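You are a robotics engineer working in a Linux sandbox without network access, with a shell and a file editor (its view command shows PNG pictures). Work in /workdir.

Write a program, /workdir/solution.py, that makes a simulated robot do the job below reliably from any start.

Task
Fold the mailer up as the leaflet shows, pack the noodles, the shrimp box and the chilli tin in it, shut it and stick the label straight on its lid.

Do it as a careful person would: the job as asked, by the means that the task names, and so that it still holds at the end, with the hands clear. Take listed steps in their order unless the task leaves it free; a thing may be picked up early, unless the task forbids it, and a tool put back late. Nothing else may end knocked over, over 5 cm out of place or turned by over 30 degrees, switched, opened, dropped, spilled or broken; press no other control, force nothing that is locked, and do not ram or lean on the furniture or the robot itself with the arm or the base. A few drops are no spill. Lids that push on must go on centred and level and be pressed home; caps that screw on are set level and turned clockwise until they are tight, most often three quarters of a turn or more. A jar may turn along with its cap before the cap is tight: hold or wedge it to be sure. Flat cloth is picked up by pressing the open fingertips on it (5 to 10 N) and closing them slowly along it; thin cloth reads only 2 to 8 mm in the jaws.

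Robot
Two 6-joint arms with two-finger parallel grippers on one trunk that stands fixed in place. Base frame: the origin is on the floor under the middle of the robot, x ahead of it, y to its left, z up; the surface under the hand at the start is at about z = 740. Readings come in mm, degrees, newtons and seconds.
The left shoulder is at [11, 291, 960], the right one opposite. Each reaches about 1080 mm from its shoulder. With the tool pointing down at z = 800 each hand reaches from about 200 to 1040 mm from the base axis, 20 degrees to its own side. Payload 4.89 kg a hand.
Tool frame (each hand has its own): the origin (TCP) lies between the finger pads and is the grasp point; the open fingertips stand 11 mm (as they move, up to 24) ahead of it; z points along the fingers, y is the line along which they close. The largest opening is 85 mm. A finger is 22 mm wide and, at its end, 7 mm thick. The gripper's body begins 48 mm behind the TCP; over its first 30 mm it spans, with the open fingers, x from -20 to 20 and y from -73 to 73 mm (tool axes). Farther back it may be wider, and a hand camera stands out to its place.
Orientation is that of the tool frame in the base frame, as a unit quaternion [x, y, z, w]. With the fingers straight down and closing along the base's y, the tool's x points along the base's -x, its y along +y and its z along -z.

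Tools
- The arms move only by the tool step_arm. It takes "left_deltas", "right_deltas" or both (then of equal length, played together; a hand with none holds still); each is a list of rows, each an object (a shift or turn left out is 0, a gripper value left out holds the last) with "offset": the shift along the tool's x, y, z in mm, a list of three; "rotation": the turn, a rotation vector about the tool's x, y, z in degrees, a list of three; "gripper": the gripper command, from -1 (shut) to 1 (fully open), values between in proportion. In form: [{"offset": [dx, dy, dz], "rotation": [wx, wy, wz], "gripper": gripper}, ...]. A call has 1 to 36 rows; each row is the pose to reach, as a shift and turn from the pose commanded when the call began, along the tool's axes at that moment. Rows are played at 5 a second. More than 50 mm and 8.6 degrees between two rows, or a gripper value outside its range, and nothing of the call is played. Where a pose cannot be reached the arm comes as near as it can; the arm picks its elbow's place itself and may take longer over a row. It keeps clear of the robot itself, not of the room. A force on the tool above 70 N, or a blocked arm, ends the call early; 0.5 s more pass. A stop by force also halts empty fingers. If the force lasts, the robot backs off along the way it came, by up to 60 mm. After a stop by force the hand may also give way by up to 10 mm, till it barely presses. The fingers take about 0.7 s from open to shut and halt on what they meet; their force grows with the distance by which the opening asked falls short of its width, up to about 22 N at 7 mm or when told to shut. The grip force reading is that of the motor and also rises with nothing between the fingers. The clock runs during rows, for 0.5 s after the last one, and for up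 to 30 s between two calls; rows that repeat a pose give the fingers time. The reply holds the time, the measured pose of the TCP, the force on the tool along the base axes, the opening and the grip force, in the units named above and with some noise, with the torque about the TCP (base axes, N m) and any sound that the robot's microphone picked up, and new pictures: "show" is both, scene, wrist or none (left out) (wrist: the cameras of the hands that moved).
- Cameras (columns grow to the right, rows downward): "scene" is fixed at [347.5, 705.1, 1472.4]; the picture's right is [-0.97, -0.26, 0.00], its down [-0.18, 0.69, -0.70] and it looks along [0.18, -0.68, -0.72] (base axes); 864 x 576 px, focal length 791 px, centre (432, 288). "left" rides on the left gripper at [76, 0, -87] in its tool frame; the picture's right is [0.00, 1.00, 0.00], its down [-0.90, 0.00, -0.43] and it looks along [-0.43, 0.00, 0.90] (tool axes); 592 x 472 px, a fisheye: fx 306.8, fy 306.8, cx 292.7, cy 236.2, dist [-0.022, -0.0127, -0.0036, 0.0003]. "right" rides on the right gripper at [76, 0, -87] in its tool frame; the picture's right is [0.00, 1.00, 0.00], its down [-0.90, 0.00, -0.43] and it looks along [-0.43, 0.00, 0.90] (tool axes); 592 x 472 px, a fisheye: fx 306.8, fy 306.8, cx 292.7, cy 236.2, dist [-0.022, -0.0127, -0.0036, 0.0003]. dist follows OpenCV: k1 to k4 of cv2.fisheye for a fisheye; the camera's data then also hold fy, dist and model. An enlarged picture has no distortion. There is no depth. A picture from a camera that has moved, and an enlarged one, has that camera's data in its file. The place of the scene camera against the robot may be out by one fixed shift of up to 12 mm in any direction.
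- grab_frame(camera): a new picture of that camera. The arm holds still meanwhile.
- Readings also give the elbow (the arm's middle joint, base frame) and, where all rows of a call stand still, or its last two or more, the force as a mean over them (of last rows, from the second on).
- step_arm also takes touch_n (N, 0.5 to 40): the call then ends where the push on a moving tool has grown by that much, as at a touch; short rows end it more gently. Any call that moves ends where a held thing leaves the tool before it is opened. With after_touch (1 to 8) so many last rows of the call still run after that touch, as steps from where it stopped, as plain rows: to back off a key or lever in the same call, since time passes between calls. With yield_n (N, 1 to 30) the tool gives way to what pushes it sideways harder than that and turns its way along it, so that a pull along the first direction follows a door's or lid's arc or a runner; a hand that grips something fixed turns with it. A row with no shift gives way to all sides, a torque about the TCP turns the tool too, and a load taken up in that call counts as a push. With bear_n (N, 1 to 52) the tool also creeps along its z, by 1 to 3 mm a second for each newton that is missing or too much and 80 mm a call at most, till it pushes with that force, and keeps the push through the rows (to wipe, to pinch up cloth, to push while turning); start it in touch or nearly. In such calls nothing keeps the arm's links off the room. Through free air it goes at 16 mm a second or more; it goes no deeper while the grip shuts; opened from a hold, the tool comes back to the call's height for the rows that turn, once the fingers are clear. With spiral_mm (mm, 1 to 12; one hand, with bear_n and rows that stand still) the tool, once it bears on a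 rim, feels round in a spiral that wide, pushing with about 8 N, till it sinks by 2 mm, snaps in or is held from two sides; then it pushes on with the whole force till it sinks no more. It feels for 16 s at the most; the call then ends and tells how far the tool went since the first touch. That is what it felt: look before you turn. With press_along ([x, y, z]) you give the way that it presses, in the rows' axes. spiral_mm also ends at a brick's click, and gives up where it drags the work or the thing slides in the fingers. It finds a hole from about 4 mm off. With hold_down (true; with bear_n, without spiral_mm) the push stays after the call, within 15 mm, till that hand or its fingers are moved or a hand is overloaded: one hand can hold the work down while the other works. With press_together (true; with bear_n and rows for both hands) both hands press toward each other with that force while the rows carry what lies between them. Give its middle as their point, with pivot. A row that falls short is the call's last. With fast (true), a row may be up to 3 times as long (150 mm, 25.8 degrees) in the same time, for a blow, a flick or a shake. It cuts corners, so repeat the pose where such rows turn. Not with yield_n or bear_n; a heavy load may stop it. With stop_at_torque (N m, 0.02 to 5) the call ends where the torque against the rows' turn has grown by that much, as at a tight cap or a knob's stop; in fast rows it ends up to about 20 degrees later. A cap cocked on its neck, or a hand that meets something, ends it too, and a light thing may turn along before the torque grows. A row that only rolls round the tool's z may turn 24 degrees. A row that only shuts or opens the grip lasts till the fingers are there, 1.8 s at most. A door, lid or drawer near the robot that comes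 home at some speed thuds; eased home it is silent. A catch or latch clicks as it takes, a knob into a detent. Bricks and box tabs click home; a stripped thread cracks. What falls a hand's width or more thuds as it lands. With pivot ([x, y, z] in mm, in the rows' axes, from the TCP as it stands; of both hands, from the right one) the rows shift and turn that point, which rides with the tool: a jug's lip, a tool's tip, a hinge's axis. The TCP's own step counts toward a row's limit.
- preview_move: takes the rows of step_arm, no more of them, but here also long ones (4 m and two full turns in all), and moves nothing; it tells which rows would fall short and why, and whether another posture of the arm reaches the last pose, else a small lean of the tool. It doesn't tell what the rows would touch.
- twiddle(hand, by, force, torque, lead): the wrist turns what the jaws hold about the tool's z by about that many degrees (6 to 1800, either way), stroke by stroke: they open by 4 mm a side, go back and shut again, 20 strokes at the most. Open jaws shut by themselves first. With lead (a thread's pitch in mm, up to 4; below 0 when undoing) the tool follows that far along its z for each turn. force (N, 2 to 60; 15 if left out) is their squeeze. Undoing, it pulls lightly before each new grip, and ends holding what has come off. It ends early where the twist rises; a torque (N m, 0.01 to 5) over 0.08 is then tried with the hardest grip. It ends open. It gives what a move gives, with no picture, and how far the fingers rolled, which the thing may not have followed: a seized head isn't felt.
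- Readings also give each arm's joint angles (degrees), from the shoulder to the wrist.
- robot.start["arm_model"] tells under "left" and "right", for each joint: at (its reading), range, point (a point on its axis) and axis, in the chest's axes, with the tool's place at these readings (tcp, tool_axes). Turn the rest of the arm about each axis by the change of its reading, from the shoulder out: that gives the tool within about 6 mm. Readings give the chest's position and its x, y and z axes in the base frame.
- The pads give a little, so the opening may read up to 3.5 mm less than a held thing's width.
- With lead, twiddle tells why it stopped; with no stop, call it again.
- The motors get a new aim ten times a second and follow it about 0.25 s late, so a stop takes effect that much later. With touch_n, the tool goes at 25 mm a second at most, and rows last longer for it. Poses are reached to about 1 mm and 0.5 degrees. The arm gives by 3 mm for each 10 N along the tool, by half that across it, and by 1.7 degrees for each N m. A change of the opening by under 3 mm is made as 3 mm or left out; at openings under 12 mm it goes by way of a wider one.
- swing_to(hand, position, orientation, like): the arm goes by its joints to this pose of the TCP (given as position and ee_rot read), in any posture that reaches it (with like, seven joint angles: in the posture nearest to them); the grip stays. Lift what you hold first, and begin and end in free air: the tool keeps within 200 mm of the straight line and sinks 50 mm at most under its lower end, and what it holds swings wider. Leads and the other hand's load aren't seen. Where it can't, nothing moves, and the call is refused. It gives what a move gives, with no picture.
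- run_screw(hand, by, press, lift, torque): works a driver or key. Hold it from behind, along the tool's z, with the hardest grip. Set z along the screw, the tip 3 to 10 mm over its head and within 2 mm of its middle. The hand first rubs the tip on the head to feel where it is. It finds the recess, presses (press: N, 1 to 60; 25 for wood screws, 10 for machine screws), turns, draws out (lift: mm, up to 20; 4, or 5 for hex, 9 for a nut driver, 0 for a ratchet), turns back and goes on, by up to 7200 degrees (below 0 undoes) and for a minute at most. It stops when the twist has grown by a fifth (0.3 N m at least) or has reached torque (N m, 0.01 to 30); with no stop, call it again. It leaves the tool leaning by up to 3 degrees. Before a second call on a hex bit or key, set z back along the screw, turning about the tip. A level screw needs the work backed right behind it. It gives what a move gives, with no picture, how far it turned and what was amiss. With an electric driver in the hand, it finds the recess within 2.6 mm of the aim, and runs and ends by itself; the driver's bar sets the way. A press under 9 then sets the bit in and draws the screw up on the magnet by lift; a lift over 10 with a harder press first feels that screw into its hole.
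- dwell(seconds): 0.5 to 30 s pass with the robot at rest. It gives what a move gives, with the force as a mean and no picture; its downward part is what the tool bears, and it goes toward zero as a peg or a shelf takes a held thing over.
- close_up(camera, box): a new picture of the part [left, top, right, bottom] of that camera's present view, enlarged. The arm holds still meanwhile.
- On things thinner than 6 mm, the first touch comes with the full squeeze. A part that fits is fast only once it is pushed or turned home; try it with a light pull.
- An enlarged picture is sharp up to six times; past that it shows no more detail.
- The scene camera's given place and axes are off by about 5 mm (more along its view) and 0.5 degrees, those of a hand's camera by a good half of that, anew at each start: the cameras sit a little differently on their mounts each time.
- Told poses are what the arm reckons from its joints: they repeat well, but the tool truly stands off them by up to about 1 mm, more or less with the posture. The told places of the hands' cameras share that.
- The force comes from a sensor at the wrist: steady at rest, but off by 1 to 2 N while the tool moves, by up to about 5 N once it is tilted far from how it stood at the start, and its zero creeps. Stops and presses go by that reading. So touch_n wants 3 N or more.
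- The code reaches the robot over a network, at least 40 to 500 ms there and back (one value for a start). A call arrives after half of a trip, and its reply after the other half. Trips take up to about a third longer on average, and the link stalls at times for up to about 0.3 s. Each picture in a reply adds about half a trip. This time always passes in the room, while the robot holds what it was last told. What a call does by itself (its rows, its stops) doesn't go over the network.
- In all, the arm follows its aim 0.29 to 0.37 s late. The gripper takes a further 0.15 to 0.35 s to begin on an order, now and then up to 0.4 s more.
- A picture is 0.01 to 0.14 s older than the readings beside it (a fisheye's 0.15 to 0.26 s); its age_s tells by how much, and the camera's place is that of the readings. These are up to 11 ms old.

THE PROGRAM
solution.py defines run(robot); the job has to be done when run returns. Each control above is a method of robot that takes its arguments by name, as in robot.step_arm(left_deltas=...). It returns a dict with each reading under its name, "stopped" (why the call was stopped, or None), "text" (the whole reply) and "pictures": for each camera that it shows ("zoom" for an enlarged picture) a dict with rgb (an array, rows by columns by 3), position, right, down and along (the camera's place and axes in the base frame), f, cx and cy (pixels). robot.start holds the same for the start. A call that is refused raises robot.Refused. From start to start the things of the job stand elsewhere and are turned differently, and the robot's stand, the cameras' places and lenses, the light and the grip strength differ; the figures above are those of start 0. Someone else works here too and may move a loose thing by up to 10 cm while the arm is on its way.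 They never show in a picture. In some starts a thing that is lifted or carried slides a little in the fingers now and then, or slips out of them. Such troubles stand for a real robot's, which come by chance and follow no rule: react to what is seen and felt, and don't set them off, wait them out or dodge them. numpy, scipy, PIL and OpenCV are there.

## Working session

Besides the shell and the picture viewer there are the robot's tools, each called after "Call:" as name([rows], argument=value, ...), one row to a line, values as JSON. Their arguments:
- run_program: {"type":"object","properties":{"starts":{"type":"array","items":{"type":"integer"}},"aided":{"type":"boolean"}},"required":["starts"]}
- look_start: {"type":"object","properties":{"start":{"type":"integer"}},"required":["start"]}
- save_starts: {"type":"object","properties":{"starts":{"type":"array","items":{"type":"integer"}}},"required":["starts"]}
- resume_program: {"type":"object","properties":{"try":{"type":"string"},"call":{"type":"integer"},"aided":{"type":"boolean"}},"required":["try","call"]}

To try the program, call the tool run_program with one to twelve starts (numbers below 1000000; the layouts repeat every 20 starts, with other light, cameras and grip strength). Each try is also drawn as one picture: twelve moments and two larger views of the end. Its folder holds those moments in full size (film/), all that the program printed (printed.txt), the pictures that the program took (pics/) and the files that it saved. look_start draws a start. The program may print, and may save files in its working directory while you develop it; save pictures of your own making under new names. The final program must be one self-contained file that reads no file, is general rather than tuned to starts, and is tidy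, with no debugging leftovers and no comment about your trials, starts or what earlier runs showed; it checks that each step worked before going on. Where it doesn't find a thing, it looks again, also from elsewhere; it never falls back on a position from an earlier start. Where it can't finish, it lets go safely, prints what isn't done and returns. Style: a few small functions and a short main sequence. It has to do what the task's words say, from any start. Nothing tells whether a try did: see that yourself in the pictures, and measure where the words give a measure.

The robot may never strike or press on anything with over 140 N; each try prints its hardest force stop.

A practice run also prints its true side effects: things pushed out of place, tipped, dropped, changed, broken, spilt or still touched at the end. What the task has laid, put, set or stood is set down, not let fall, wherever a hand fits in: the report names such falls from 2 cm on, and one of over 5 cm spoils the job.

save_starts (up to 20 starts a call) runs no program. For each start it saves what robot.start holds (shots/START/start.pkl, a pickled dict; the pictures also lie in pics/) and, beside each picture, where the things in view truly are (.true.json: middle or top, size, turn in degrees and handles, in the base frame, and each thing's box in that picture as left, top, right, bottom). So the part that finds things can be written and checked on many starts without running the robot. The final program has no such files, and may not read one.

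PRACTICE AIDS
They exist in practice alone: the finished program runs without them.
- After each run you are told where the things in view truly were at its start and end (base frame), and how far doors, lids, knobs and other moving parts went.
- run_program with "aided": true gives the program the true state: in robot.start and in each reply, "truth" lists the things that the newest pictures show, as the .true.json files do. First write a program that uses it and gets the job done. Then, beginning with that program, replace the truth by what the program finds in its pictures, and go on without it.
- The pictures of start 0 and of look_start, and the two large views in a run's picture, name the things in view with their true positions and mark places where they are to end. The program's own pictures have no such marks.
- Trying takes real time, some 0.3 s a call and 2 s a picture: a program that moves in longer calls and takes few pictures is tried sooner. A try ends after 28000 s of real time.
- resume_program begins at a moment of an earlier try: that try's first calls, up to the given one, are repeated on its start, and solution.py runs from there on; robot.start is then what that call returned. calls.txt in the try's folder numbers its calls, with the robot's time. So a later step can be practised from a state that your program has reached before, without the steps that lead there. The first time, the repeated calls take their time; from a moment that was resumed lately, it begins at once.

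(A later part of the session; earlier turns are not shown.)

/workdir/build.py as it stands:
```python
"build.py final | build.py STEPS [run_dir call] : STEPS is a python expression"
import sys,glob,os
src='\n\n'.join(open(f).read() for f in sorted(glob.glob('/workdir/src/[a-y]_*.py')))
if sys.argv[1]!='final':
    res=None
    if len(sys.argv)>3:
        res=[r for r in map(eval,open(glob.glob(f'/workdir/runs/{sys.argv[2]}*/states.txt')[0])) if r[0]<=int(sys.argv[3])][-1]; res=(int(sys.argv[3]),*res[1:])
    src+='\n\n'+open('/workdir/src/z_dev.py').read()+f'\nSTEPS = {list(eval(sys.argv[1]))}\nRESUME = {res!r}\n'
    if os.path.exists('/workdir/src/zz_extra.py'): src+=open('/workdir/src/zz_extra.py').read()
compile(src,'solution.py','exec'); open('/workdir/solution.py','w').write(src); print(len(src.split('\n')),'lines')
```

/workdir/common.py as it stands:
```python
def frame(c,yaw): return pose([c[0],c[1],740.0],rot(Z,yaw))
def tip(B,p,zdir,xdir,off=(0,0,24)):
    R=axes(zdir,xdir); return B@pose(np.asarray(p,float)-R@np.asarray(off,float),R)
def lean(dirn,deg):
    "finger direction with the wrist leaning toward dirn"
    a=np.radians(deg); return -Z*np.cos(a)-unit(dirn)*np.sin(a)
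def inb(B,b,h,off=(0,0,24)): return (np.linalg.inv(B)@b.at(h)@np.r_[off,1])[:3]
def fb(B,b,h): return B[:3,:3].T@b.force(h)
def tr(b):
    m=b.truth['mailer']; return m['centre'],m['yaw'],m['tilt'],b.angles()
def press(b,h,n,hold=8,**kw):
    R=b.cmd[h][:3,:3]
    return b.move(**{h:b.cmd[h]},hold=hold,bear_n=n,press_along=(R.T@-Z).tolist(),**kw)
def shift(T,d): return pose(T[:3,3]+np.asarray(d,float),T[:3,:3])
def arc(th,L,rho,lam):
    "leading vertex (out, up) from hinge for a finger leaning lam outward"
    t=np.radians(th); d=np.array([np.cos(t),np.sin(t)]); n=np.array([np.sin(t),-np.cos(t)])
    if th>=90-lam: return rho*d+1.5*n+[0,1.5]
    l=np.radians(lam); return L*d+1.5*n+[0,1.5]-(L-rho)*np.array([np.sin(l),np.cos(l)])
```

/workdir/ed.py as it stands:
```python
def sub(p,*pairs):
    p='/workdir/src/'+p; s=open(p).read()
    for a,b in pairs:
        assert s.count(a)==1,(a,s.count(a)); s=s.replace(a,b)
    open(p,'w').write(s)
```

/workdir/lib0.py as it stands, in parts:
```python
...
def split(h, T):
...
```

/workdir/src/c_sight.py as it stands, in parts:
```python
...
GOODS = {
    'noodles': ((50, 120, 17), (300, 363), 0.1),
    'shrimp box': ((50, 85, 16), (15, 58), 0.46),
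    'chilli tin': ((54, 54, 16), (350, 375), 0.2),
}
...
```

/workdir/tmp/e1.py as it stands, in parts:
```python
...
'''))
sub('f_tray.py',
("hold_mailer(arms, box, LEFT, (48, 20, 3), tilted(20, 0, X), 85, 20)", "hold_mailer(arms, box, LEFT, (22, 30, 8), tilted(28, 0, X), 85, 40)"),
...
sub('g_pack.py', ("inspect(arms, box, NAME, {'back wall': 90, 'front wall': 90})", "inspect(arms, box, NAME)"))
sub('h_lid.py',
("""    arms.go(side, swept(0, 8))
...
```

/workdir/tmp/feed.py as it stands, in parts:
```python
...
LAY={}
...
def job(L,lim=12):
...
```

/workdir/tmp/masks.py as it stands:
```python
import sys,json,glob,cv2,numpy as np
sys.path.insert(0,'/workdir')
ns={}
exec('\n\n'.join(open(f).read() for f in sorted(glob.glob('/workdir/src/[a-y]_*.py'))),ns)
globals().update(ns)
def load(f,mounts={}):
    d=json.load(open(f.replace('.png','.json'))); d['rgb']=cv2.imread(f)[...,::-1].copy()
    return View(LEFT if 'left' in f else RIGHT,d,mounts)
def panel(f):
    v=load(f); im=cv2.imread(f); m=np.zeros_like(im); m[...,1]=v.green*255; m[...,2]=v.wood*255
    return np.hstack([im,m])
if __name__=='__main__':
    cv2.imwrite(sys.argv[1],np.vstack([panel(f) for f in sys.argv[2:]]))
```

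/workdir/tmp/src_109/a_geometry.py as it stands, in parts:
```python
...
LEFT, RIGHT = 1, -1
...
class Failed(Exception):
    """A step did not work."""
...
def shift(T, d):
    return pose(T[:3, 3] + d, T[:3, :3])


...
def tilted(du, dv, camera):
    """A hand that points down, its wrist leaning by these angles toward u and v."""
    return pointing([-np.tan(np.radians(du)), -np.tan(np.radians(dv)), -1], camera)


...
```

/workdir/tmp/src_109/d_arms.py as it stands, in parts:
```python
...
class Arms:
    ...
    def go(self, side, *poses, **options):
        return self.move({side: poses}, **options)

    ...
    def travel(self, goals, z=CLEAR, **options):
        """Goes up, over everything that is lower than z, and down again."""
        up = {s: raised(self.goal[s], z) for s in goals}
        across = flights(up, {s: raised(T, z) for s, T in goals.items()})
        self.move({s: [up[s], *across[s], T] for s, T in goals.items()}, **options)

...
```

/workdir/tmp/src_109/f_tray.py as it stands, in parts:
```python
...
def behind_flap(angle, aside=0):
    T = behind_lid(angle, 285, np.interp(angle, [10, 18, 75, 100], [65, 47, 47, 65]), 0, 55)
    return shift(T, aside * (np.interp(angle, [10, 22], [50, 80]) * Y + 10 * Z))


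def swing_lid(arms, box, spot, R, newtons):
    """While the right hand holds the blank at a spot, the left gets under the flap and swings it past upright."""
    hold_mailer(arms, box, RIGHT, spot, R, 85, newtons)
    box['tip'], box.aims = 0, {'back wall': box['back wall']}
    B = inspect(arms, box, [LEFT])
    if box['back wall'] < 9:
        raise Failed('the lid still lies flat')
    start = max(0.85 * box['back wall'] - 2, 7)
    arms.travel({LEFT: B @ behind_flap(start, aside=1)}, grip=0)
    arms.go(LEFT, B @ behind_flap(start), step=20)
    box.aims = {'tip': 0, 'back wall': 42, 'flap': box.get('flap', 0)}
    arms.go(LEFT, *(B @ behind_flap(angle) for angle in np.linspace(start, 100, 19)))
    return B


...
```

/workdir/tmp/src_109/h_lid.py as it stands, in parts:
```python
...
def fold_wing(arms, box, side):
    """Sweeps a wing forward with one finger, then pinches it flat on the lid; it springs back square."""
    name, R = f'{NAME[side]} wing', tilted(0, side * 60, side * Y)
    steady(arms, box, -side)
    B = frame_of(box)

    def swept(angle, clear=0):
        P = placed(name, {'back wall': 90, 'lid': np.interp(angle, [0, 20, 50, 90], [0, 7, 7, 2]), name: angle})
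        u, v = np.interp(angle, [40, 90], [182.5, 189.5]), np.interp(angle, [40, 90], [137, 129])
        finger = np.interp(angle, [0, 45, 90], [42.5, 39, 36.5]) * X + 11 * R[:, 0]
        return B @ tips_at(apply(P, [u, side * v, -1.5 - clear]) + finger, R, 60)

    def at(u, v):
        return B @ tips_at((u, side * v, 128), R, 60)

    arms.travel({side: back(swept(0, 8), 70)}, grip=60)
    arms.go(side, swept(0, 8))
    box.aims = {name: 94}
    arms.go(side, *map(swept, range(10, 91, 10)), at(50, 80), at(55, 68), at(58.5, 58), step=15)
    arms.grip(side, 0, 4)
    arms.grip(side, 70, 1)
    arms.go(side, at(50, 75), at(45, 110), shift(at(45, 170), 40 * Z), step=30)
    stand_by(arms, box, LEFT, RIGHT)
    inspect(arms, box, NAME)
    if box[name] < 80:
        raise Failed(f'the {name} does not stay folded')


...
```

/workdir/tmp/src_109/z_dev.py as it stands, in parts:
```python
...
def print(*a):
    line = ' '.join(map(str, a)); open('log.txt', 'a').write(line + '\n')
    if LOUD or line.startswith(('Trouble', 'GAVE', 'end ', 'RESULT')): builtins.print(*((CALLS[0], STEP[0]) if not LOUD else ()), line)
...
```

```bash
cd /workdir && cp -r src tmp/src_110 && cat clr.py | head -60; time python tmp/feed.py real
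```

```text
"offline clearance: gripper point cloud against panels"
import numpy as np
def boxpts(x,y,z,d=5):
    g=[np.linspace(a,b,max(2,int(abs(b-a)/d)+2)) for a,b in (x,y,z)]
    P=np.stack(np.meshgrid(*g,indexing='ij'),-1); m=np.zeros(P.shape[:3],bool); m[[0,-1]]=m[:,[0,-1]]=m[:,:,[0,-1]]=True
    return P[m]
def hand(g=0):
    tz=np.interp(g,[0,20,40,60,85],[24,24,23,19,11]); parts={}
    two=lambda P:np.vstack([P,P*[1,-1,1]])
    parts['tip']=two(np.vstack([boxpts((-11,11),(g/2,g/2+6.5),(tz-37,tz),3),boxpts((-7,7),(g/2+6.5,g/2+12.5),(tz-37,tz-6),3)]))
    L=[]
    for z in np.arange(tz-37,-100,-4):
        yo=np.interp(-z,[37-tz,46-tz,62,80,100],[g/2+14,g/2+28,62+g*.13,58,38]); yi=np.interp(-z,[37-tz,48],[g/2,0]); xw=np.interp(-z,[37-tz,46-tz,78,100],[11,20,20,37])
        L.append(boxpts((-xw,xw),(yi,yo),(z,z+.1)))
    parts['link']=two(np.vstack(L))
    a=np.linspace(0,2*np.pi,36)
    parts['body']=np.vstack([np.c_[r*np.cos(a),r*np.sin(a),np.full(36,z)] for z in range(-100,-300,-8) for r in [38 if z>-170 else 58]])
    parts['cam']=np.vstack([boxpts((62,98),(-21,21),(-116,-82)),boxpts((30,70),(-12,12),(-140,-110))])
    parts['box']=boxpts((-56,-32),(-20,20),(-122,-82))
    return parts
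def seg(P,poly):
    A=np.array(poly,float); B=np.roll(A,-1,0); d=B-A
    t=np.clip(((P[:,None]-A)*d).sum(-1)/(d*d).sum(-1),0,1)
    D=np.linalg.norm(P[:,None]-A-t[...,None]*d,axis=-1).min(1)
    inside=(((A[:,1]>P[:,None,1])!=(B[:,1]>P[:,None,1]))&(P[:,None,0]<d[:,0]*(P[:,None,1]-A[:,1])/(d[:,1]+1e-12)+A[:,0])).sum(1)%2==1
    return np.where(inside,0,D)
def check(ns,T,angles,g=0,lim=8,skip=(),other=None):
    out=[]
    for pn,P in hand(g).items():
        W=ns['apply'](T,P)
        if W[:,2].min()<lim+3 : out.append((pn,'floor',round(W[:,2].min(),0)))
        for n in ns['PANELS']:
            if n=='base' or (pn=='tip' and n in skip): continue
            Q=ns['apply'](np.linalg.inv(ns['placed'](n,angles)),W); Q=Q[np.abs(Q[:,2])<lim+2]
            if len(Q):
                d=np.hypot(seg(Q[:,:2],ns['PANELS'][n][3]),Q[:,2]).min()-1.5
                if d<lim: out.append((pn,n,round(d,0)))
        if other is not None:
            from scipy.spatial import cKDTree
            d=cKDTree(ns['apply'](other[0],np.vstack(list(hand(other[1]).values())))).query(W)[0].min()
            if d<30: out.append((pn,'OTHER',round(d,0)))
    return ' '.join(f'{a}/{b}:{int(c)}' for a,b,c in out)
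def load(*files):
    ns={}
    for f in ('lib0.py','common.py','model.py')+files: exec(open('/workdir/'+f).read(),ns)
    return ns
0 -283 232 {'G raise_side:914': 14, 'G raise_side:917': 16, 'F fold_wing:1148': 10, 'F fold_wing:1150': 0}
1 -228 287 {'F swing_lid:822': 15, 'F fold_wing:1148': 4, 'F fold_wing:1150': 4}
2 -226 360 {'F fold_wing:1148': 12, 'F fold_wing:1150': 10}
3 -293 235 {'G raise_side:914': 15, 'G raise_side:917': 19, 'F fold_wing:1148': 6, 'F fold_wing:1150': 6}
4 -195 377 {'G raise_side:914': 14, 'G raise_side:917': 16, 'F fold_wing:1148': 14, 'F fold_wing:1150': 7}
5 -213 340 {'G raise_side:914': 15, 'G raise_side:917': 19, 'F fold_wing:1148': 5, 'F fold_wing:1150': 6}
6 -242 313 {'F fold_wing:1148': 5, 'F fold_wing:1150': 6}
7 -233 326 {'F fold_wing:1148': 7, 'F fold_wing:1150': 7}
8 -203 407 {'G raise_side:914': 14, 'G raise_side:917': 16, 'F fold_wing:1148': 17, 'F fold_wing:1150': 16}
9 -330 236 {'F fold_wing:1148': 10, 'F fold_wing:1150': 6}
10 -251 266 {'G raise_side:914': 19, 'G raise_side:917': 19, 'F fold_wing:1148': 9, 'F fold_wing:1150': 0}
11 -212 405 {'G raise_side:914': 18, 'F fold_wing:1148': 19, 'F fold_wing:1150': 18}
12 -254 341 {'F fold_wing:1148': 16, 'F fold_wing:1150': 13}
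13 -286 237 {'F swing_lid:822': 18, 'F fold_wing:1148': 4, 'F fold_wing:1150': 2}
14 -208 389 {'G raise_side:914': 16, 'F fold_wing:1148': 13, 'F fold_wing:1150': 14}
15 -183 389 {'G raise_side:914': 17, 'F fold_wing:1148': 8, 'F fold_wing:1150': 7}
16 -194 364 {'G raise_side:914': 15, 'G raise_side:917': 19, 'F fold_wing:1148': 4, 'F fold_wing:1150': 5}
17 -245 339 {'G raise_side:914': 10, 'G raise_side:917': 13, 'G raise_side:919': 19, 'F raise_side:914': 18, 'F fold_wing:1150': 10}
18 -185 402 {}
19 -175 403 {'F fold_wing:1148': 14, 'F fold_wing:1150': 15}
real	0m19.334s
user	0m19.360s
sys	0m0.072s
```

```bash
cd /workdir && python - <<'E'
from ed import sub
sub('h_lid.py',("tilted(0, side * 60, side * Y)","tilted(0, side * 54, side * Y)"))
sub('f_tray.py',("""    arms.travel({LEFT: B @ behind_flap(start, aside=1)}, grip=0)
    arms.go(LEFT, B @ behind_flap(start), step=20)
""","""    beside = B @ behind_flap(start, aside=1)
    arms.travel({LEFT: shift(beside, 75 * Z)}, grip=0)
    if arms.go(LEFT, beside, step=5, touch_n=15):
        raise Failed('something is in the way beside the flap')
    arms.go(LEFT, B @ behind_flap(start), step=20)
"""))
E
python tmp/feed.py real; python tmp/feed.py grid
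```

```text
0 -283 232 {'G raise_side:917': 14, 'G raise_side:920': 16, 'F fold_wing:1153': 15}
1 -228 287 {'F swing_lid:824': 15, 'F fold_wing:1151': 19, 'F fold_wing:1153': 17}
2 -226 360 {}
3 -293 235 {'G raise_side:917': 15, 'G raise_side:920': 19, 'F fold_wing:1151': 19, 'F fold_wing:1153': 20}
4 -195 377 {'G raise_side:917': 14, 'G raise_side:920': 16, 'F fold_wing:1153': 18}
5 -213 340 {'G raise_side:917': 15, 'G raise_side:920': 19, 'F fold_wing:1151': 19, 'F fold_wing:1153': 19}
6 -242 313 {'F fold_wing:1151': 19, 'F fold_wing:1153': 19}
7 -233 326 {'F fold_wing:1151': 19, 'F fold_wing:1153': 19}
8 -203 407 {'G raise_side:917': 14, 'G raise_side:920': 16}
9 -330 236 {'F fold_wing:1153': 17}
10 -251 266 {'G raise_side:917': 19, 'G raise_side:920': 19, 'F fold_wing:1153': 15}
11 -212 405 {'G raise_side:917': 18}
12 -254 341 {}
13 -286 237 {'F swing_lid:824': 18, 'F fold_wing:1151': 19, 'F fold_wing:1153': 16}
14 -208 389 {'G raise_side:917': 16}
15 -183 389 {'G raise_side:917': 17, 'F fold_wing:1151': 20, 'F fold_wing:1153': 18}
16 -194 364 {'G raise_side:917': 15, 'G raise_side:920': 19, 'F fold_wing:1151': 19, 'F fold_wing:1153': 17}
17 -245 339 {'G raise_side:917': 10, 'G raise_side:920': 13, 'G raise_side:922': 19, 'F raise_side:917': 18}
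18 -185 402 {}
19 -175 403 {}
284 175 660 -35 -283 186 {}
284 175 660 0 -283 231 {}
284 175 660 35 -283 234 {}
284 175 720 -35 -283 246 {}
284 175 720 0 -283 291 {}
284 175 720 35 -283 294 {}
284 230 660 -35 -283 186 {}
284 230 660 0 -283 231 {}
284 230 660 35 -283 234 {}
284 230 720 -35 -283 246 {}
284 230 720 0 -283 291 {}
284 230 720 35 -283 294 {}
284 290 660 -35 -283 186 {}
284 290 660 0 -283 231 {}
284 290 660 35 -283 234 {}
284 290 720 -35 -283 246 {}
284 290 720 0 -283 291 {}
284 290 720 35 -283 294 {}
434 175 660 -35 -283 186 {}
434 175 660 0 -283 231 {}
434 175 660 35 -283 234 {}
434 175 720 -35 -283 246 {}
434 175 720 0 -283 291 {}
434 175 720 35 -283 294 {}
434 230 660 -35 -283 186 {}
434 230 660 0 -283 231 {}
434 230 660 35 -283 234 {}
434 230 720 -35 -283 246 {}
434 230 720 0 -283 291 {}
434 230 720 35 -283 294 {}
434 290 660 -35 -283 186 {'F swing_lid:824': 3, 'F swing_lid:826': 4}
434 290 660 0 -283 231 {'F swing_lid:824': -12, 'F swing_lid:826': -1, 'F swing_lid:828': 4}
434 290 660 35 -283 234 {'F swing_lid:826': 5}
434 290 720 -35 -283 246 {}
434 290 720 0 -283 291 {'F swing_lid:826': 5}
434 290 720 35 -283 294 {}
```

```bash
cd /workdir && cat > tmp/dist.py <<'E'
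import sys; sys.argv=['x','none']
exec(open('/workdir/tmp/feed.py').read().split("if __name__")[0])
for k,L in LAY.items():
    g=max(L[n][1] for n in GOODS)
    print(k,L['edge'],'mailer',np.round(L['mailer']),'dxm',round(L['mailer'][0]-L['edge']),'label dx',round(L['label'][0]-L['edge']),'x',round(L['label'][0]),'dy',round(L['label'][1]-L['mailer'][1]),'yaw',round(L['label'][2]),'goods dy',round(g-L['mailer'][1]),'gap',round(L['label'][1]-g), 'nood dx',round(L['noodles'][0]-L['edge']))
E
python tmp/dist.py
```

```text
0 284 mailer [443.  -2.  -3.] dxm 159 label dx 235 x 519 dy 291 yaw 33 goods dy -363 gap 654 nood dx 284
1 382 mailer [505.  11.  20.] dxm 123 label dx 258 x 640 dy 358 yaw -15 goods dy -321 gap 679 nood dx 310
2 332 mailer [464.  38.  21.] dxm 132 label dx 256 x 588 dy 382 yaw 7 goods dy -346 gap 728 nood dx 309
3 384 mailer [552. -32.  28.] dxm 168 label dx 247 x 631 dy 370 yaw -34 goods dy -343 gap 713 nood dx 293
4 284 mailer [413.  53.  -6.] dxm 129 label dx 264 x 548 dy 381 yaw 32 goods dy -330 gap 711 nood dx 272
5 333 mailer [508.  64. -37.] dxm 175 label dx 238 x 571 dy 359 yaw -16 goods dy -359 gap 718 nood dx 258
6 381 mailer [609.  79.  29.] dxm 228 label dx 206 x 587 dy 321 yaw -19 goods dy -403 gap 724 nood dx 262
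7 384 mailer [502.  59.  22.] dxm 118 label dx 236 x 620 dy 336 yaw -6 goods dy -374 gap 710 nood dx 298
8 284 mailer [440.  51. -26.] dxm 156 label dx 248 x 532 dy 417 yaw -1 goods dy -336 gap 753 nood dx 272
9 382 mailer [489. -84.  12.] dxm 107 label dx 200 x 582 dy 381 yaw 17 goods dy -328 gap 709 nood dx 326
10 284 mailer [409.  30. -15.] dxm 125 label dx 233 x 517 dy 337 yaw -31 goods dy -363 gap 700 nood dx 297
11 483 mailer [585.  96.  -1.] dxm 102 label dx 181 x 664 dy 398 yaw -20 goods dy -390 gap 788 nood dx 264
12 434 mailer [568.  31.  25.] dxm 134 label dx 202 x 636 dy 370 yaw 19 goods dy -367 gap 737 nood dx 318
13 481 mailer [614. -86. -13.] dxm 133 label dx 244 x 725 dy 389 yaw -4 goods dy -282 gap 671 nood dx 266
14 332 mailer [453.  35.  11.] dxm 121 label dx 216 x 548 dy 433 yaw -13 goods dy -325 gap 758 nood dx 313
15 332 mailer [442.  99.  11.] dxm 110 label dx 254 x 586 dy 351 yaw 12 goods dy -364 gap 715 nood dx 316
16 383 mailer [559.  68. -30.] dxm 176 label dx 191 x 574 dy 366 yaw -7 goods dy -344 gap 710 nood dx 259
17 284 mailer [415.  64.  -1.] dxm 131 label dx 174 x 458 dy 336 yaw -1 goods dy -391 gap 727 nood dx 98
18 283 mailer [462. 116. -24.] dxm 179 label dx 198 x 481 dy 346 yaw 22 goods dy -383 gap 729 nood dx 277
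19 384 mailer [529. 116.   3.] dxm 145 label dx 231 x 615 dy 377 yaw -21 goods dy -373 gap 750 nood dx 316
```

```bash
cd /workdir && cat > tmp/dist2.py <<'E'
import sys; sys.argv=['x','none']
exec(open('/workdir/tmp/feed.py').read().split("if __name__")[0])
for edge,dx,gapy,yaw in product((384,),(240,268),(645,670),(-35,-15,0,15,35)):
    L=dict(edge=edge,mailer=(edge+160,0,0),noodles=(edge+280,-365,0),label=(edge+dx,gapy-365,yaw)); L['shrimp box']=(edge+190,-370,0); L['chilli tin']=(edge+100,-375,0)
    print(edge,dx,gapy,yaw,*job(L,12))
E
python tmp/dist2.py
```

```text
384 240 645 -35 -283 176 {'G raise_side:917': 11}
384 240 645 -15 -283 198 {}
384 240 645 0 -283 221 {}
384 240 645 15 -283 219 {}
384 240 645 35 -283 224 {}
384 240 670 -35 -283 201 {}
384 240 670 -15 -283 223 {}
384 240 670 0 -283 246 {}
384 240 670 15 -283 244 {}
384 240 670 35 -283 249 {}
384 268 645 -35 -283 176 {'F swing_lid:826': 12, 'G raise_side:917': 11}
384 268 645 -15 -283 198 {'F swing_lid:824': 0, 'F swing_lid:826': 7}
384 268 645 0 -283 221 {'F swing_lid:824': -4, 'F swing_lid:826': 0}
384 268 645 15 -283 219 {'F swing_lid:824': 3, 'F swing_lid:826': 9}
384 268 645 35 -283 224 {}
384 268 670 -35 -283 201 {}
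384 268 670 -15 -283 223 {'F swing_lid:824': 5}
384 268 670 0 -283 246 {'F swing_lid:824': 0}
384 268 670 15 -283 244 {'F swing_lid:824': 9}
384 268 670 35 -283 249 {}
```

```bash
cd /workdir && cat src/z_dev.py | sed -n 1,98p; cut -c1-60 runs/109_start133/states.txt
```

```text
# ================================================================ development only
import time, traceback
np.set_printoptions(precision=1, suppress=True, linewidth=200)
TRUTH, CALLS = {}, [0]
import builtins
def print(*a):
    line = ' '.join(map(str, a)); open('log.txt', 'a').write(line + '\n')
    if LOUD or line.startswith(('Trouble', 'GAVE', 'end ', 'RESULT')): builtins.print(*((CALLS[0], STEP[0]) if not LOUD else ()), line)
LOUD, STEP = False, ['']
_call, _inspect, _attempt, _spot, _misfit = Arms.call, inspect, attempt, spot, misfit

def call(self, control, **a):
    r = _call(self, control, **a); CALLS[0] += 1
    for t in r.get('truth') or []: TRUTH[t['name']] = t
    if r['stopped'] and 'as was asked' not in r['stopped']: print('    stop', CALLS[0], r['stopped'][:100])
    for l in r['text'].split('\n'):
        if 'out of reach' in l or 'heard' in l: print('    ', CALLS[0], l[:200])
    return r
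Arms.call = call

def reaches(self, side, poses):
    text = self.robot.preview_move(**{f'{NAME[side]}_deltas': deltas(self.goal[side], poses)})['text']; CALLS[0] += 1
    print('    preview', text[:300].replace('\n', ' | '))
    return REACH(text)
REACH = lambda text: 'every row is in reach' in text
Arms.reaches = reaches

def tname(n): return 'mailer ' + {'flap': 'tuck flap'}.get(n, n.replace('wing', 'lid wing'))
def abbr(k): return ''.join(w[0] for w in k.split()).upper() if ' ' in k else k
LAST = [0]
def misfit(v, s):
    LAST.append(_misfit(v, s)); STATES.append(s)
    return LAST[-1]
STATES = []

def inspect(arms, box, sides):
    expected = dict(box.aims)
    TRUTH.clear(); LAST.clear(); STATES.clear(); t0 = time.process_time()
    try: B = _inspect(arms, box, sides)
    except Failed:
        print('    misfit', CALLS[0], np.round(LAST, 3).tolist(), {abbr(k): round(x) for k, x in STATES[np.argmin(LAST)].items() if isinstance(k, str)}); raise
    m = TRUTH.get('mailer')
    err = np.array([box['x'] - m['centre'][0], box['y'] - m['centre'][1], (box['yaw'] - m['yaw']) % 180 - 90]) if m else ''
    print('  see', CALLS[0], np.array([box[k] for k in ('x', 'y', 'yaw')]), 'err', err, f'mf {min(LAST):.3f}/{len(LAST)} {time.process_time() - t0:.1f}s',
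          *(f"{abbr(k)}={box[k]:.0f}/{TRUTH.get(tname(k), {}).get('now', '?')}" for k in dict(expected)))
    return B

def spot(name, view):
    r = _spot(name, view); t = TRUTH.get(name)
    print('  spot', CALLS[0], name, r and np.array([r['x'], r['y'], r['z'], r['yaw'], r['merit']]), r and t and np.array([r['x'] - t['centre'][0], r['y'] - t['centre'][1], (r['yaw'] - t['yaw'] + 45) % 90 - 45]))
    return r

_fit = fit_mailer
def fit_mailer(views, guesses, spread):
    if not spread: LAST.clear(); STATES.clear()
    r = _fit(views, guesses, spread)
    if not spread and len(guesses) > 1: print('  lidcheck', np.round(LAST, 3), r.get('lid'), TRUTH.get('mailer lid', {}).get('now'))
    return r

def show(arms, box, tag, *keys, cams=('scene',)):
    TRUTH.clear()
    for c in cams: arms.call('grab_frame', camera=c)
    B = frame_of(box)
    print('  ', tag, *(x for s in NAME for x in (NAME[s][0], apply(inverse(B) @ arms.at(s), [0, 0, 24]), arms.get(s, 'contact_force'))),
          f"g={arms.get(1, 'grip_width'):.0f},{arms.get(-1, 'grip_width'):.0f}", *(f"{abbr(n[7:])}={t['now']}" for n, t in sorted(TRUTH.items()) if 'now' in t and abs(t['now']) > 4 and (not keys or any(k in n for k in keys))))

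def attempt(arms, box, step, *a):
    STEP[0] = step.__name__ + str(a[:1])
    print(f"== {step.__name__} {a and np.array(a)} call {CALLS[0]} t {arms.read.get('t')}")
    r = _attempt(arms, box, step, *a) if RETRY else step(arms, box, *a)
    if r: STATE['plan'] = [float(x) for x in r]; print('  plan', np.array(r), 'mounts', np.array([[arms.mounts[s, i] for i in range(6)] for s in NAME]).round(1).tolist())
    STATE.update(seen={n: {k: float(x) for k, x in t.items()} for n, t in arms.seen.items()}, box={k: float(x) for k, x in box.items()}, mounts={k: float(x) for k, x in arms.mounts.items()})
    open('states.txt', 'a').write(repr((CALLS[0], step.__name__, STATE)) + '\n')
    return r

STATE = {}
def run(robot):
    if RESUME:
        CALLS[0] = RESUME[0] + 1; STATE.update(RESUME[2]); robot.start.update(robot.dwell(seconds=0.5))
    arms, box = Arms(robot), Mailer(STATE.get('box', {}))
    arms.mounts.update(STATE.get('mounts', {})); arms.seen.update(STATE.get('seen', {}))
    if RESUME:
        arms.unsure.update(NAME); [arms.reckon(s) for s in NAME]
    try:
        steps = list(plan(*(STATE.get('plan') or attempt(arms, box, survey))).values())
        for i in STEPS: attempt(arms, box, *steps[i])
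        EXTRA(arms, box)
        if 13 in STEPS:
            for c in ('scene', 'left', 'right'): arms.call('grab_frame', camera=c)
            if 'label' in TRUTH and 'mailer lid' in TRUTH:
                a, b = (np.array(TRUTH[f'mailer {s} wall top']['centre']) for s in ('left', 'right'))
                yaw = np.degrees(np.arctan2(b[0] - a[0], a[1] - b[1])); M = inverse(level(*(a + b)[:2] / 2, TABLE, yaw))
                print('RESULT label', apply(M, TRUTH['label']['centre']), round(TRUTH['label']['yaw'] + 90 - yaw, 1), 'lid', TRUTH['mailer lid']['now'])
    except (Failed, robot.Refused) as trouble:
        print('GAVE UP', trouble, [f'{f.name}:{f.lineno}' for f in traceback.extract_tb(trouble.__traceback__)[3:]])
    print('end call', CALLS[0], 't', arms.read.get('t'))
RETRY = True
EXTRA = lambda arms, box: None
(9, 'survey', {'plan': [409.0, -288.0, 238.4605057189557], '
(39, 'fold_front', {'plan': [409.0, -288.0, 238.460505718955
(155, 'fold_back', {'plan': [409.0, -288.0, 238.460505718955
(200, 'fold_side', {'plan': [409.0, -288.0, 238.460505718955
(243, 'fold_side', {'plan': [409.0, -288.0, 238.460505718955
(253, 'place_tray', {'plan': [409.0, -288.0, 238.46050571895
(273, 'pack', {'plan': [409.0, -288.0, 238.4605057189557], '
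(294, 'pack', {'plan': [409.0, -288.0, 238.4605057189557], '
(307, 'pack', {'plan': [409.0, -288.0, 238.4605057189557], '
(317, 'fold_wing', {'plan': [409.0, -288.0, 238.460505718955
(334, 'fold_wing', {'plan': [409.0, -288.0, 238.460505718955
(350, 'crease_flap', {'plan': [409.0, -288.0, 238.4605057189
(358, 'shut_lid', {'plan': [409.0, -288.0, 238.4605057189557
(390, 'put_label', {'plan': [409.0, -288.0, 238.460505718955
(410, 'smooth_label', {'plan': [409.0, -288.0, 238.460505718
```

```bash
cd /workdir && python build.py final && awk 'length>120' solution.py | wc -l && python -m pyflakes solution.py 2>&1 | head
```

```text
1373 lines
0
python3.13: No module named pyflakes
```

Call:
run_program(starts=[140,141,150,153])

```text
start 140: the program ran to its end; ended at 747 s after 333 calls; force stops 0; side effects: none; picture: runs/111_start140/film.png
truly, at the start (base frame, mm): mailer middle [443.0, -2.0, 741.0], turned -93.0 degrees; noodles middle [568.0, -365.0, 758.0], turned -83.0 degrees; mailer inside top [447.0, -2.0, 743.0], turned -93.0 degrees; shrimp box middle [480.0, -368.0, 758.0], turned -88.0 degrees; chilli tin middle [393.0, -381.0, 758.0], turned -85.0 degrees; label middle [518.0, 290.0, 815.0], turned -57.0 degrees; goods board middle [480.0, -373.0, 745.0], turned -85.0 degrees; mailer left back ear middle [547.0, 115.0, 741.0], turned to 0.0 degrees (shut 90.0, open 0.0); mailer right inner wall middle [430.0, -216.0, 741.0], turned to 0.0 degrees (shut 90.0, open 0.0); mailer left lid wing middle [644.0, 101.0, 741.0], turned to 0.0 degrees (shut 90.0, open 0.0); mailer back wall middle [541.0, -8.0, 741.0], turned to -0.0 degrees (shut 90.0, open 0.0); mailer left outer wall middle [451.0, 133.0, 741.0], turned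 to 0.0 degrees (shut 90.0, open 0.0); mailer left wall top middle [453.0, 173.0, 741.0], turned to 0.0 degrees (shut 90.0, open 0.0); mailer lid middle [637.0, -13.0, 741.0], turned to -0.0 degrees (shut 90.0, open 0.0); mailer right wall top middle [433.0, -177.0, 741.0], turned to 0.0 degrees (shut 90.0, open 0.0); mailer left inner wall middle [455.0, 212.0, 741.0], turned to 0.0 degrees (shut 90.0, open 0.0)
truly, at the end (base frame, mm): label middle [500.0, -49.0, 814.0], turned -89.0 degrees; mailer left wall top middle [498.0, 71.0, 814.0], turned to 93.1 degrees (shut 90.0, open 0.0); mailer right wall top middle [502.0, -120.0, 814.0], turned to 93.1 degrees (shut 90.0, open 0.0); mailer left lid wing middle [499.0, 61.0, 785.0], turned to 93.7 degrees (shut 90.0, open 0.0); mailer right lid wing middle [503.0, -110.0, 785.0], turned to 94.2 degrees (shut 90.0, open 0.0); mailer left outer wall middle [498.0, 74.0, 778.0], turned to 89.6 degrees (shut 90.0, open 0.0); mailer right outer wall middle [502.0, -123.0, 778.0], turned to 89.6 degrees (shut 90.0, open 0.0); mailer left inner wall middle [498.0, 67.0, 778.0], turned to 86.4 degrees (shut 90.0, open 0.0); mailer right inner wall middle [502.0, -116.0, 778.0], turned to 86.4 degrees (shut 90.0, open 0.0); mailer lid middle [500.0, -25.0, 812.0], turned to 91.5 degrees (shut 90.0, open 0.0); label feeder middle [549.0, 310.0, 777.0], turned -56.0 degrees; mailer back wall middle [561.0, -23.0, 778.0], turned to 90.7 degrees (shut 90.0, open 0.0); mailer front wall middle [438.0, -26.0, 778.0], turned to 89.4 degrees (shut 90.0, open 0.0); mailer tuck flap middle [441.0, -26.0, 777.0], turned to 88.1 degrees (shut 90.0, open 0.0); goods board middle [480.0, -373.0, 745.0], turned -85.0 degrees
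truly, parts that move: mailer left back ear turns from 90 (shut) to 0 (open) degrees: 0 at the start, -51.6 to 169.7 on the way, 89.6 at the end; mailer right inner wall turns from 90 (shut) to 0 (open) degrees: 0 at the start, 0 to 110.6 on the way, 86.4 at the end; mailer left lid wing turns from 90 (shut) to 0 (open) degrees: 0 at the start, -0.6 to 172 on the way, 93.7 at the end; mailer back wall turns from 90 (shut) to 0 (open) degrees: -0 at the start, -0 to 154.7 on the way, 90.7 at the end; mailer left outer wall turns from 90 (shut) to 0 (open) degrees: 0 at the start, -0.5 to 90.3 on the way, 89.6 at the end; mailer left wall top turns from 90 (shut) to 0 (open) degrees: 0 at the start, 0 to 99.1 on the way, 93.1 at the end; mailer lid turns from 90 (shut) to 0 (open) degrees: -0 at the start, -11.6 to 91.5 on the way, 91.5 at the end; mailer right wall top turns from 90 (shut) to 0 (open) degrees: 0 at the start, -0.2 to 99.2 on the way, 93.1 at the end

start 141: the program ran to its end; ended at 733 s after 340 calls; force stops 0; side effects: none; picture: runs/111_start141/film.png
truly, at the start (base frame, mm): mailer middle [505.0, 12.0, 741.0], turned -70.0 degrees; noodles middle [692.0, -309.0, 758.0], turned -64.0 degrees; mailer inside top [509.0, 13.0, 743.0], turned -70.0 degrees; shrimp box middle [610.0, -341.0, 758.0], turned -69.0 degrees; chilli tin middle [532.0, -381.0, 758.0], turned -66.0 degrees; label middle [640.0, 369.0, 815.0], turned -105.0 degrees; mailer back wall middle [597.0, 46.0, 741.0], turned to -0.0 degrees (shut 90.0, open 0.0); mailer left back ear middle [553.0, 160.0, 741.0], turned to 0.0 degrees (shut 90.0, open 0.0); mailer lid middle [687.0, 80.0, 741.0], turned to -0.0 degrees (shut 90.0, open 0.0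); mailer left lid wing middle [647.0, 187.0, 741.0], turned to 0.0 degrees (shut 90.0, open 0.0); goods board middle [612.0, -345.0, 745.0], turned -66.0 degrees; mailer left outer wall middle [458.0, 138.0, 741.0], turned to 0.0 degrees (shut 90.0, open 0.0); mailer right back ear middle [639.0, -70.0, 741.0], turned to 0.0 degrees (shut 90.0, open 0.0); mailer left wall top middle [444.0, 175.0, 741.0], turned to 0.0 degrees (shut 90.0, open 0.0); mailer right lid wing middle [727.0, -28.0, 741.0], turned to 0.0 degrees (shut 90.0, open 0.0); mailer tuck flap middle [774.0, 112.0, 741.0], turned to -0.0 degrees (shut 90.0, open 0.0)
truly, at the end (base frame, mm): label middle [523.0, 9.0, 814.0], turned -90.0 degrees; mailer right wall top middle [523.0, -65.0, 814.0], turned to 93.1 degrees (shut 90.0, open 0.0); mailer left wall top middle [522.0, 125.0, 814.0], turned to 93.2 degrees (shut 90.0, open 0.0); mailer right lid wing middle [525.0, -55.0, 785.0], turned to 93.8 degrees (shut 90.0, open 0.0); mailer right outer wall middle [523.0, -69.0, 778.0], turned to 89.6 degrees (shut 90.0, open 0.0); mailer left outer wall middle [522.0, 128.0, 778.0], turned to 89.6 degrees (shut 90.0, open 0.0); mailer left inner wall middle [522.0, 121.0, 778.0], turned to 86.2 degrees (shut 90.0, open 0.0); mailer lid middle [523.0, 30.0, 812.0], turned to 91.5 degrees (shut 90.0, open 0.0); mailer front wall middle [461.0, 30.0, 778.0], turned to 89.4 degrees (shut 90.0, open 0.0); mailer back wall middle [584.0, 30.0, 778.0], turned to 90.7 degrees (shut 90.0, open 0.0); label feeder middle [676.0, 359.0, 777.0], turned -105.0 degrees; goods board middle [612.0, -345.0, 745.0], turned -66.0 degrees
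truly, parts that move: mailer back wall turns from 90 (shut) to 0 (open) degrees: -0 at the start, -0 to 154 on the way, 90.7 at the end; mailer left back ear turns from 90 (shut) to 0 (open) degrees: 0 at the start, -49.2 to 169.5 on the way, 89.6 at the end; mailer lid turns from 90 (shut) to 0 (open) degrees: -0 at the start, -11.2 to 91.5 on the way, 91.5 at the end; mailer left lid wing turns from 90 (shut) to 0 (open) degrees: 0 at the start, -0.5 to 172 on the way, 93.6 at the end; mailer left outer wall turns from 90 (shut) to 0 (open) degrees: 0 at the start, 0 to 90.3 on the way, 89.6 at the end; mailer right back ear turns from 90 (shut) to 0 (open) degrees: 0 at the start, -49.2 to 163.4 on the way, 89.6 at the end; mailer left wall top turns from 90 (shut) to 0 (open) degrees: 0 at the start, 0 to 99.4 on the way, 93.2 at the end; mailer right lid wing turns from 90 (shut) to 0 (open) degrees: 0 at the start, 0 to 172 on the way, 93.8 at the end

start 150: the program ran to its end; ended at 851 s after 333 calls; force stops 0; side effects: none; picture: runs/111_start150/film.png
truly, at the start (base frame, mm): mailer middle [409.0, 30.0, 741.0], turned -105.0 degrees; noodles middle [581.0, -333.0, 758.0], turned -75.0 degrees; mailer inside top [413.0, 29.0, 743.0], turned -105.0 degrees; shrimp box middle [494.0, -348.0, 758.0], turned -80.0 degrees; chilli tin middle [410.0, -373.0, 758.0], turned -77.0 degrees; label middle [517.0, 367.0, 815.0], turned -121.0 degrees; label feeder middle [549.0, 347.0, 777.0], turned -121.0 degrees; mailer left lid wing middle [626.0, 91.0, 741.0], turned to 0.0 degrees (shut 90.0, open 0.0); mailer left back ear middle [534.0, 124.0, 741.0], turned to 0.0 degrees (shut 90.0, open 0.0); mailer left inner wall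 middle [464.0, 237.0, 741.0], turned to 0.0 degrees (shut 90.0, open 0.0); goods board middle [495.0, -353.0, 745.0], turned -77.0 degrees; mailer left wall top middle [454.0, 199.0, 741.0], turned to 0.0 degrees (shut 90.0, open 0.0); mailer left outer wall middle [444.0, 161.0, 741.0], turned to 0.0 degrees (shut 90.0, open 0.0); mailer lid middle [597.0, -20.0, 741.0], turned to -0.0 degrees (shut 90.0, open 0.0); mailer back wall middle [504.0, 5.0, 741.0], turned to -0.0 degrees (shut 90.0, open 0.0); mailer tuck flap middle [686.0, -44.0, 741.0], turned to -0.0 degrees (shut 90.0, open 0.0)
truly, at the end (base frame, mm): mailer middle [501.0, 7.0, 741.0], turned -90.0 degrees; label middle [505.0, -15.0, 814.0], turned -90.0 degrees; mailer right wall top middle [501.0, -88.0, 814.0], turned to 93.2 degrees (shut 90.0, open 0.0); mailer left wall top middle [500.0, 102.0, 814.0], turned to 93.3 degrees (shut 90.0, open 0.0); mailer right lid wing middle [503.0, -78.0, 785.0], turned to 95.0 degrees (shut 90.0, open 0.0); mailer right outer wall middle [501.0, -91.0, 778.0], turned to 89.6 degrees (shut 90.0, open 0.0); mailer right inner wall middle [501.0, -84.0, 778.0], turned to 86.2 degrees (shut 90.0, open 0.0); mailer lid middle [501.0, 7.0, 812.0], turned to 91.5 degrees (shut 90.0, open 0.0); mailer left outer wall middle [500.0, 106.0, 778.0], turned to 89.6 degrees (shut 90.0, open 0.0); mailer left inner wall middle [500.0, 98.0, 778.0], turned to 86.1 degrees (shut 90.0, open 0.0); mailer back wall middle [562.0, 7.0, 778.0], turned to 90.7 degrees (shut 90.0, open 0.0); mailer front wall middle [439.0, 7.0, 778.0], turned to 89.4 degrees (shut 90.0, open 0.0); label feeder middle [549.0, 347.0, 777.0], turned -122.0 degrees; goods board middle [495.0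, -353.0, 745.0], turned -77.0 degrees
truly, parts that move: mailer left lid wing turns from 90 (shut) to 0 (open) degrees: 0 at the start, -1.4 to 172 on the way, 94.7 at the end; mailer left back ear turns from 90 (shut) to 0 (open) degrees: 0 at the start, -47.8 to 171.8 on the way, 89.6 at the end; mailer left inner wall turns from 90 (shut) to 0 (open) degrees: 0 at the start, 0 to 109.9 on the way, 86.1 at the end; mailer left wall top turns from 90 (shut) to 0 (open) degrees: 0 at the start, 0 to 99.2 on the way, 93.3 at the end; mailer left outer wall turns from 90 (shut) to 0 (open) degrees: 0 at the start, 0 to 90.4 on the way, 89.6 at the end; mailer lid turns from 90 (shut) to 0 (open) degrees: -0 at the start, -11.8 to 91.5 on the way, 91.5 at the end; mailer back wall turns from 90 (shut) to 0 (open) degrees: -0 at the start, -0 to 153.6 on the way, 90.7 at the end; mailer tuck flap turns from 90 (shut) to 0 (open) degrees: -0 at the start, -0 to 114 on the way, 88.1 at the end

start 153: the program ran to its end; ended at 795 s after 353 calls; force stops 0; side effects: none; picture: runs/111_start153/film.png
truly, at the start (base frame, mm): mailer middle [614.0, -86.0, 741.0], turned -103.0 degrees; noodles middle [747.0, -368.0, 758.0], turned -65.0 degrees; mailer inside top [618.0, -86.0, 743.0], turned -103.0 degrees; shrimp box middle [664.0, -398.0, 758.0], turned -70.0 degrees; chilli tin middle [586.0, -438.0, 758.0], turned -67.0 degrees; label middle [725.0, 303.0, 815.0], turned -94.0 degrees; mailer left wall top middle [654.0, 85.0, 741.0], turned to 0.0 degrees (shut 90.0, open 0.0); mailer left outer wall middle [645.0, 46.0, 741.0], turned to 0.0 degrees (shut 90.0, open 0.0); mailer left inner wall middle [663.0, 123.0, 741.0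], turned to 0.0 degrees (shut 90.0, open 0.0); mailer left front ear middle [548.0, 56.0, 741.0], turned to -0.0 degrees (shut 90.0, open 0.0); mailer left back ear middle [736.0, 11.0, 741.0], turned to 0.0 degrees (shut 90.0, open 0.0); mailer front wall middle [519.0, -63.0, 741.0], turned to 0.0 degrees (shut 90.0, open 0.0); mailer back wall middle [709.0, -108.0, 741.0], turned to -0.0 degrees (shut 90.0, open 0.0); goods board middle [666.0, -403.0, 745.0], turned -67.0 degrees; mailer left lid wing middle [829.0, -19.0, 741.0], turned to 0.0 degrees (shut 90.0, open 0.0); label feeder middle [762.0, 301.0, 777.0], turned -94.0 degrees
truly, at the end (base frame, mm): label middle [621.0, -44.0, 814.0], turned -90.0 degrees; mailer left wall top middle [622.0, 71.0, 814.0], turned to 93.2 degrees (shut 90.0, open 0.0); mailer right wall top middle [623.0, -119.0, 814.0], turned to 92.9 degrees (shut 90.0, open 0.0); mailer left lid wing middle [624.0, 61.0, 785.0], turned to 94.0 degrees (shut 90.0, open 0.0); mailer right lid wing middle [625.0, -109.0, 785.0], turned to 94.1 degrees (shut 90.0, open 0.0); mailer left outer wall middle [622.0, 75.0, 778.0], turned to 89.6 degrees (shut 90.0, open 0.0); mailer right outer wall middle [623.0, -122.0, 778.0], turned to 89.6 degrees (shut 90.0, open 0.0); mailer right inner wall middle [623.0, -115.0, 778.0], turned to 86.5 degrees (shut 90.0, open 0.0); mailer lid middle [623.0, -24.0, 812.0], turned to 91.5 degrees (shut 90.0, open 0.0); mailer back wall middle [684.0, -24.0, 778.0], turned to 90.7 degrees (shut 90.0, open 0.0); mailer front wall middle [561.0, -24.0, 778.0], turned to 89.4 degrees (shut 90.0, open 0.0); mailer tuck flap middle [564.0, -24.0, 777.0], turned to 88.1 degrees (shut 90.0, open 0.0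); label feeder middle [762.0, 301.0, 777.0], turned -94.0 degrees; goods board middle [666.0, -403.0, 745.0], turned -67.0 degrees
truly, parts that move: mailer left wall top turns from 90 (shut) to 0 (open) degrees: 0 at the start, 0 to 98.2 on the way, 93.2 at the end; mailer left outer wall turns from 90 (shut) to 0 (open) degrees: 0 at the start, 0 to 90.3 on the way, 89.6 at the end; mailer left inner wall turns from 90 (shut) to 0 (open) degrees: 0 at the start, 0 to 110.4 on the way, 86.3 at the end; mailer left front ear turns from 90 (shut) to 0 (open) degrees: -0 at the start, -68.1 to 169.9 on the way, 89.6 at the end; mailer left back ear turns from 90 (shut) to 0 (open) degrees: 0 at the start, -45.1 to 170.1 on the way, 89.6 at the end; mailer front wall turns from 90 (shut) to 0 (open) degrees: 0 at the start, 0 to 158.3 on the way, 89.4 at the end; mailer back wall turns from 90 (shut) to 0 (open) degrees: -0 at the start, -0 to 152.9 on the way, 90.7 at the end; mailer left lid wing turns from 90 (shut) to 0 (open) degrees: 0 at the start, -1.5 to 172 on the way, 94 at the end
```

```bash
cd /workdir && for d in runs/111_*; do echo "$d: $(cat $d/printed.txt | tr '\n' '|')"; done; cat tmp/contents.py; python tmp/contents.py 111; md5sum solution.py; cp solution.py tmp/solution_111.py; rm -rf tmp/src_111; cp -r src tmp/src_111
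```

```text
runs/111_start140: 
runs/111_start141: 
runs/111_start150: 
runs/111_start153: 
"contents.py RUNPREFIX : the tray's inside (last look before the lid is shut) and the last picture of each try"
import sys,os,glob,json,cv2,numpy as np; sys.path.insert(0,'/workdir/tmp')
from masks import *
tiles=[]
for d in sorted(glob.glob(f'/workdir/runs/{sys.argv[1]}_*')):
    fs=sorted(glob.glob(d+'/pics/*_left.png'))
    best=None
    for f in fs:
        j=json.load(open(f.replace('.png','.json')))
        if j['along'][1]<-0.5 and j['position'][2]>1150:
            im=cv2.imread(f)[130:330,210:390]; hsv=cv2.cvtColor(im,cv2.COLOR_BGR2HSV)
            red=(((hsv[...,0]<6)|(hsv[...,0]>174))&(hsv[...,1]>110))[40:150,50:130].sum()
            if red>150 and best is None and int(os.path.basename(f)[:3])>230: best=im
    best=best if best is not None else np.zeros((200,180,3),np.uint8)
    t=cv2.resize(best,None,fx=1.6,fy=1.6); cv2.putText(t,d.split('start')[1],(5,25),0,.9,(255,0,0),2); tiles.append(t)
while len(tiles)%6: tiles.append(tiles[0]*0)
cv2.imwrite('/workdir/tmp/o.png',np.vstack([np.hstack(tiles[i:i+6]) for i in range(0,len(tiles),6)]))
fa0fee17ef2a90ed33df2665f889d089  solution.py
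```

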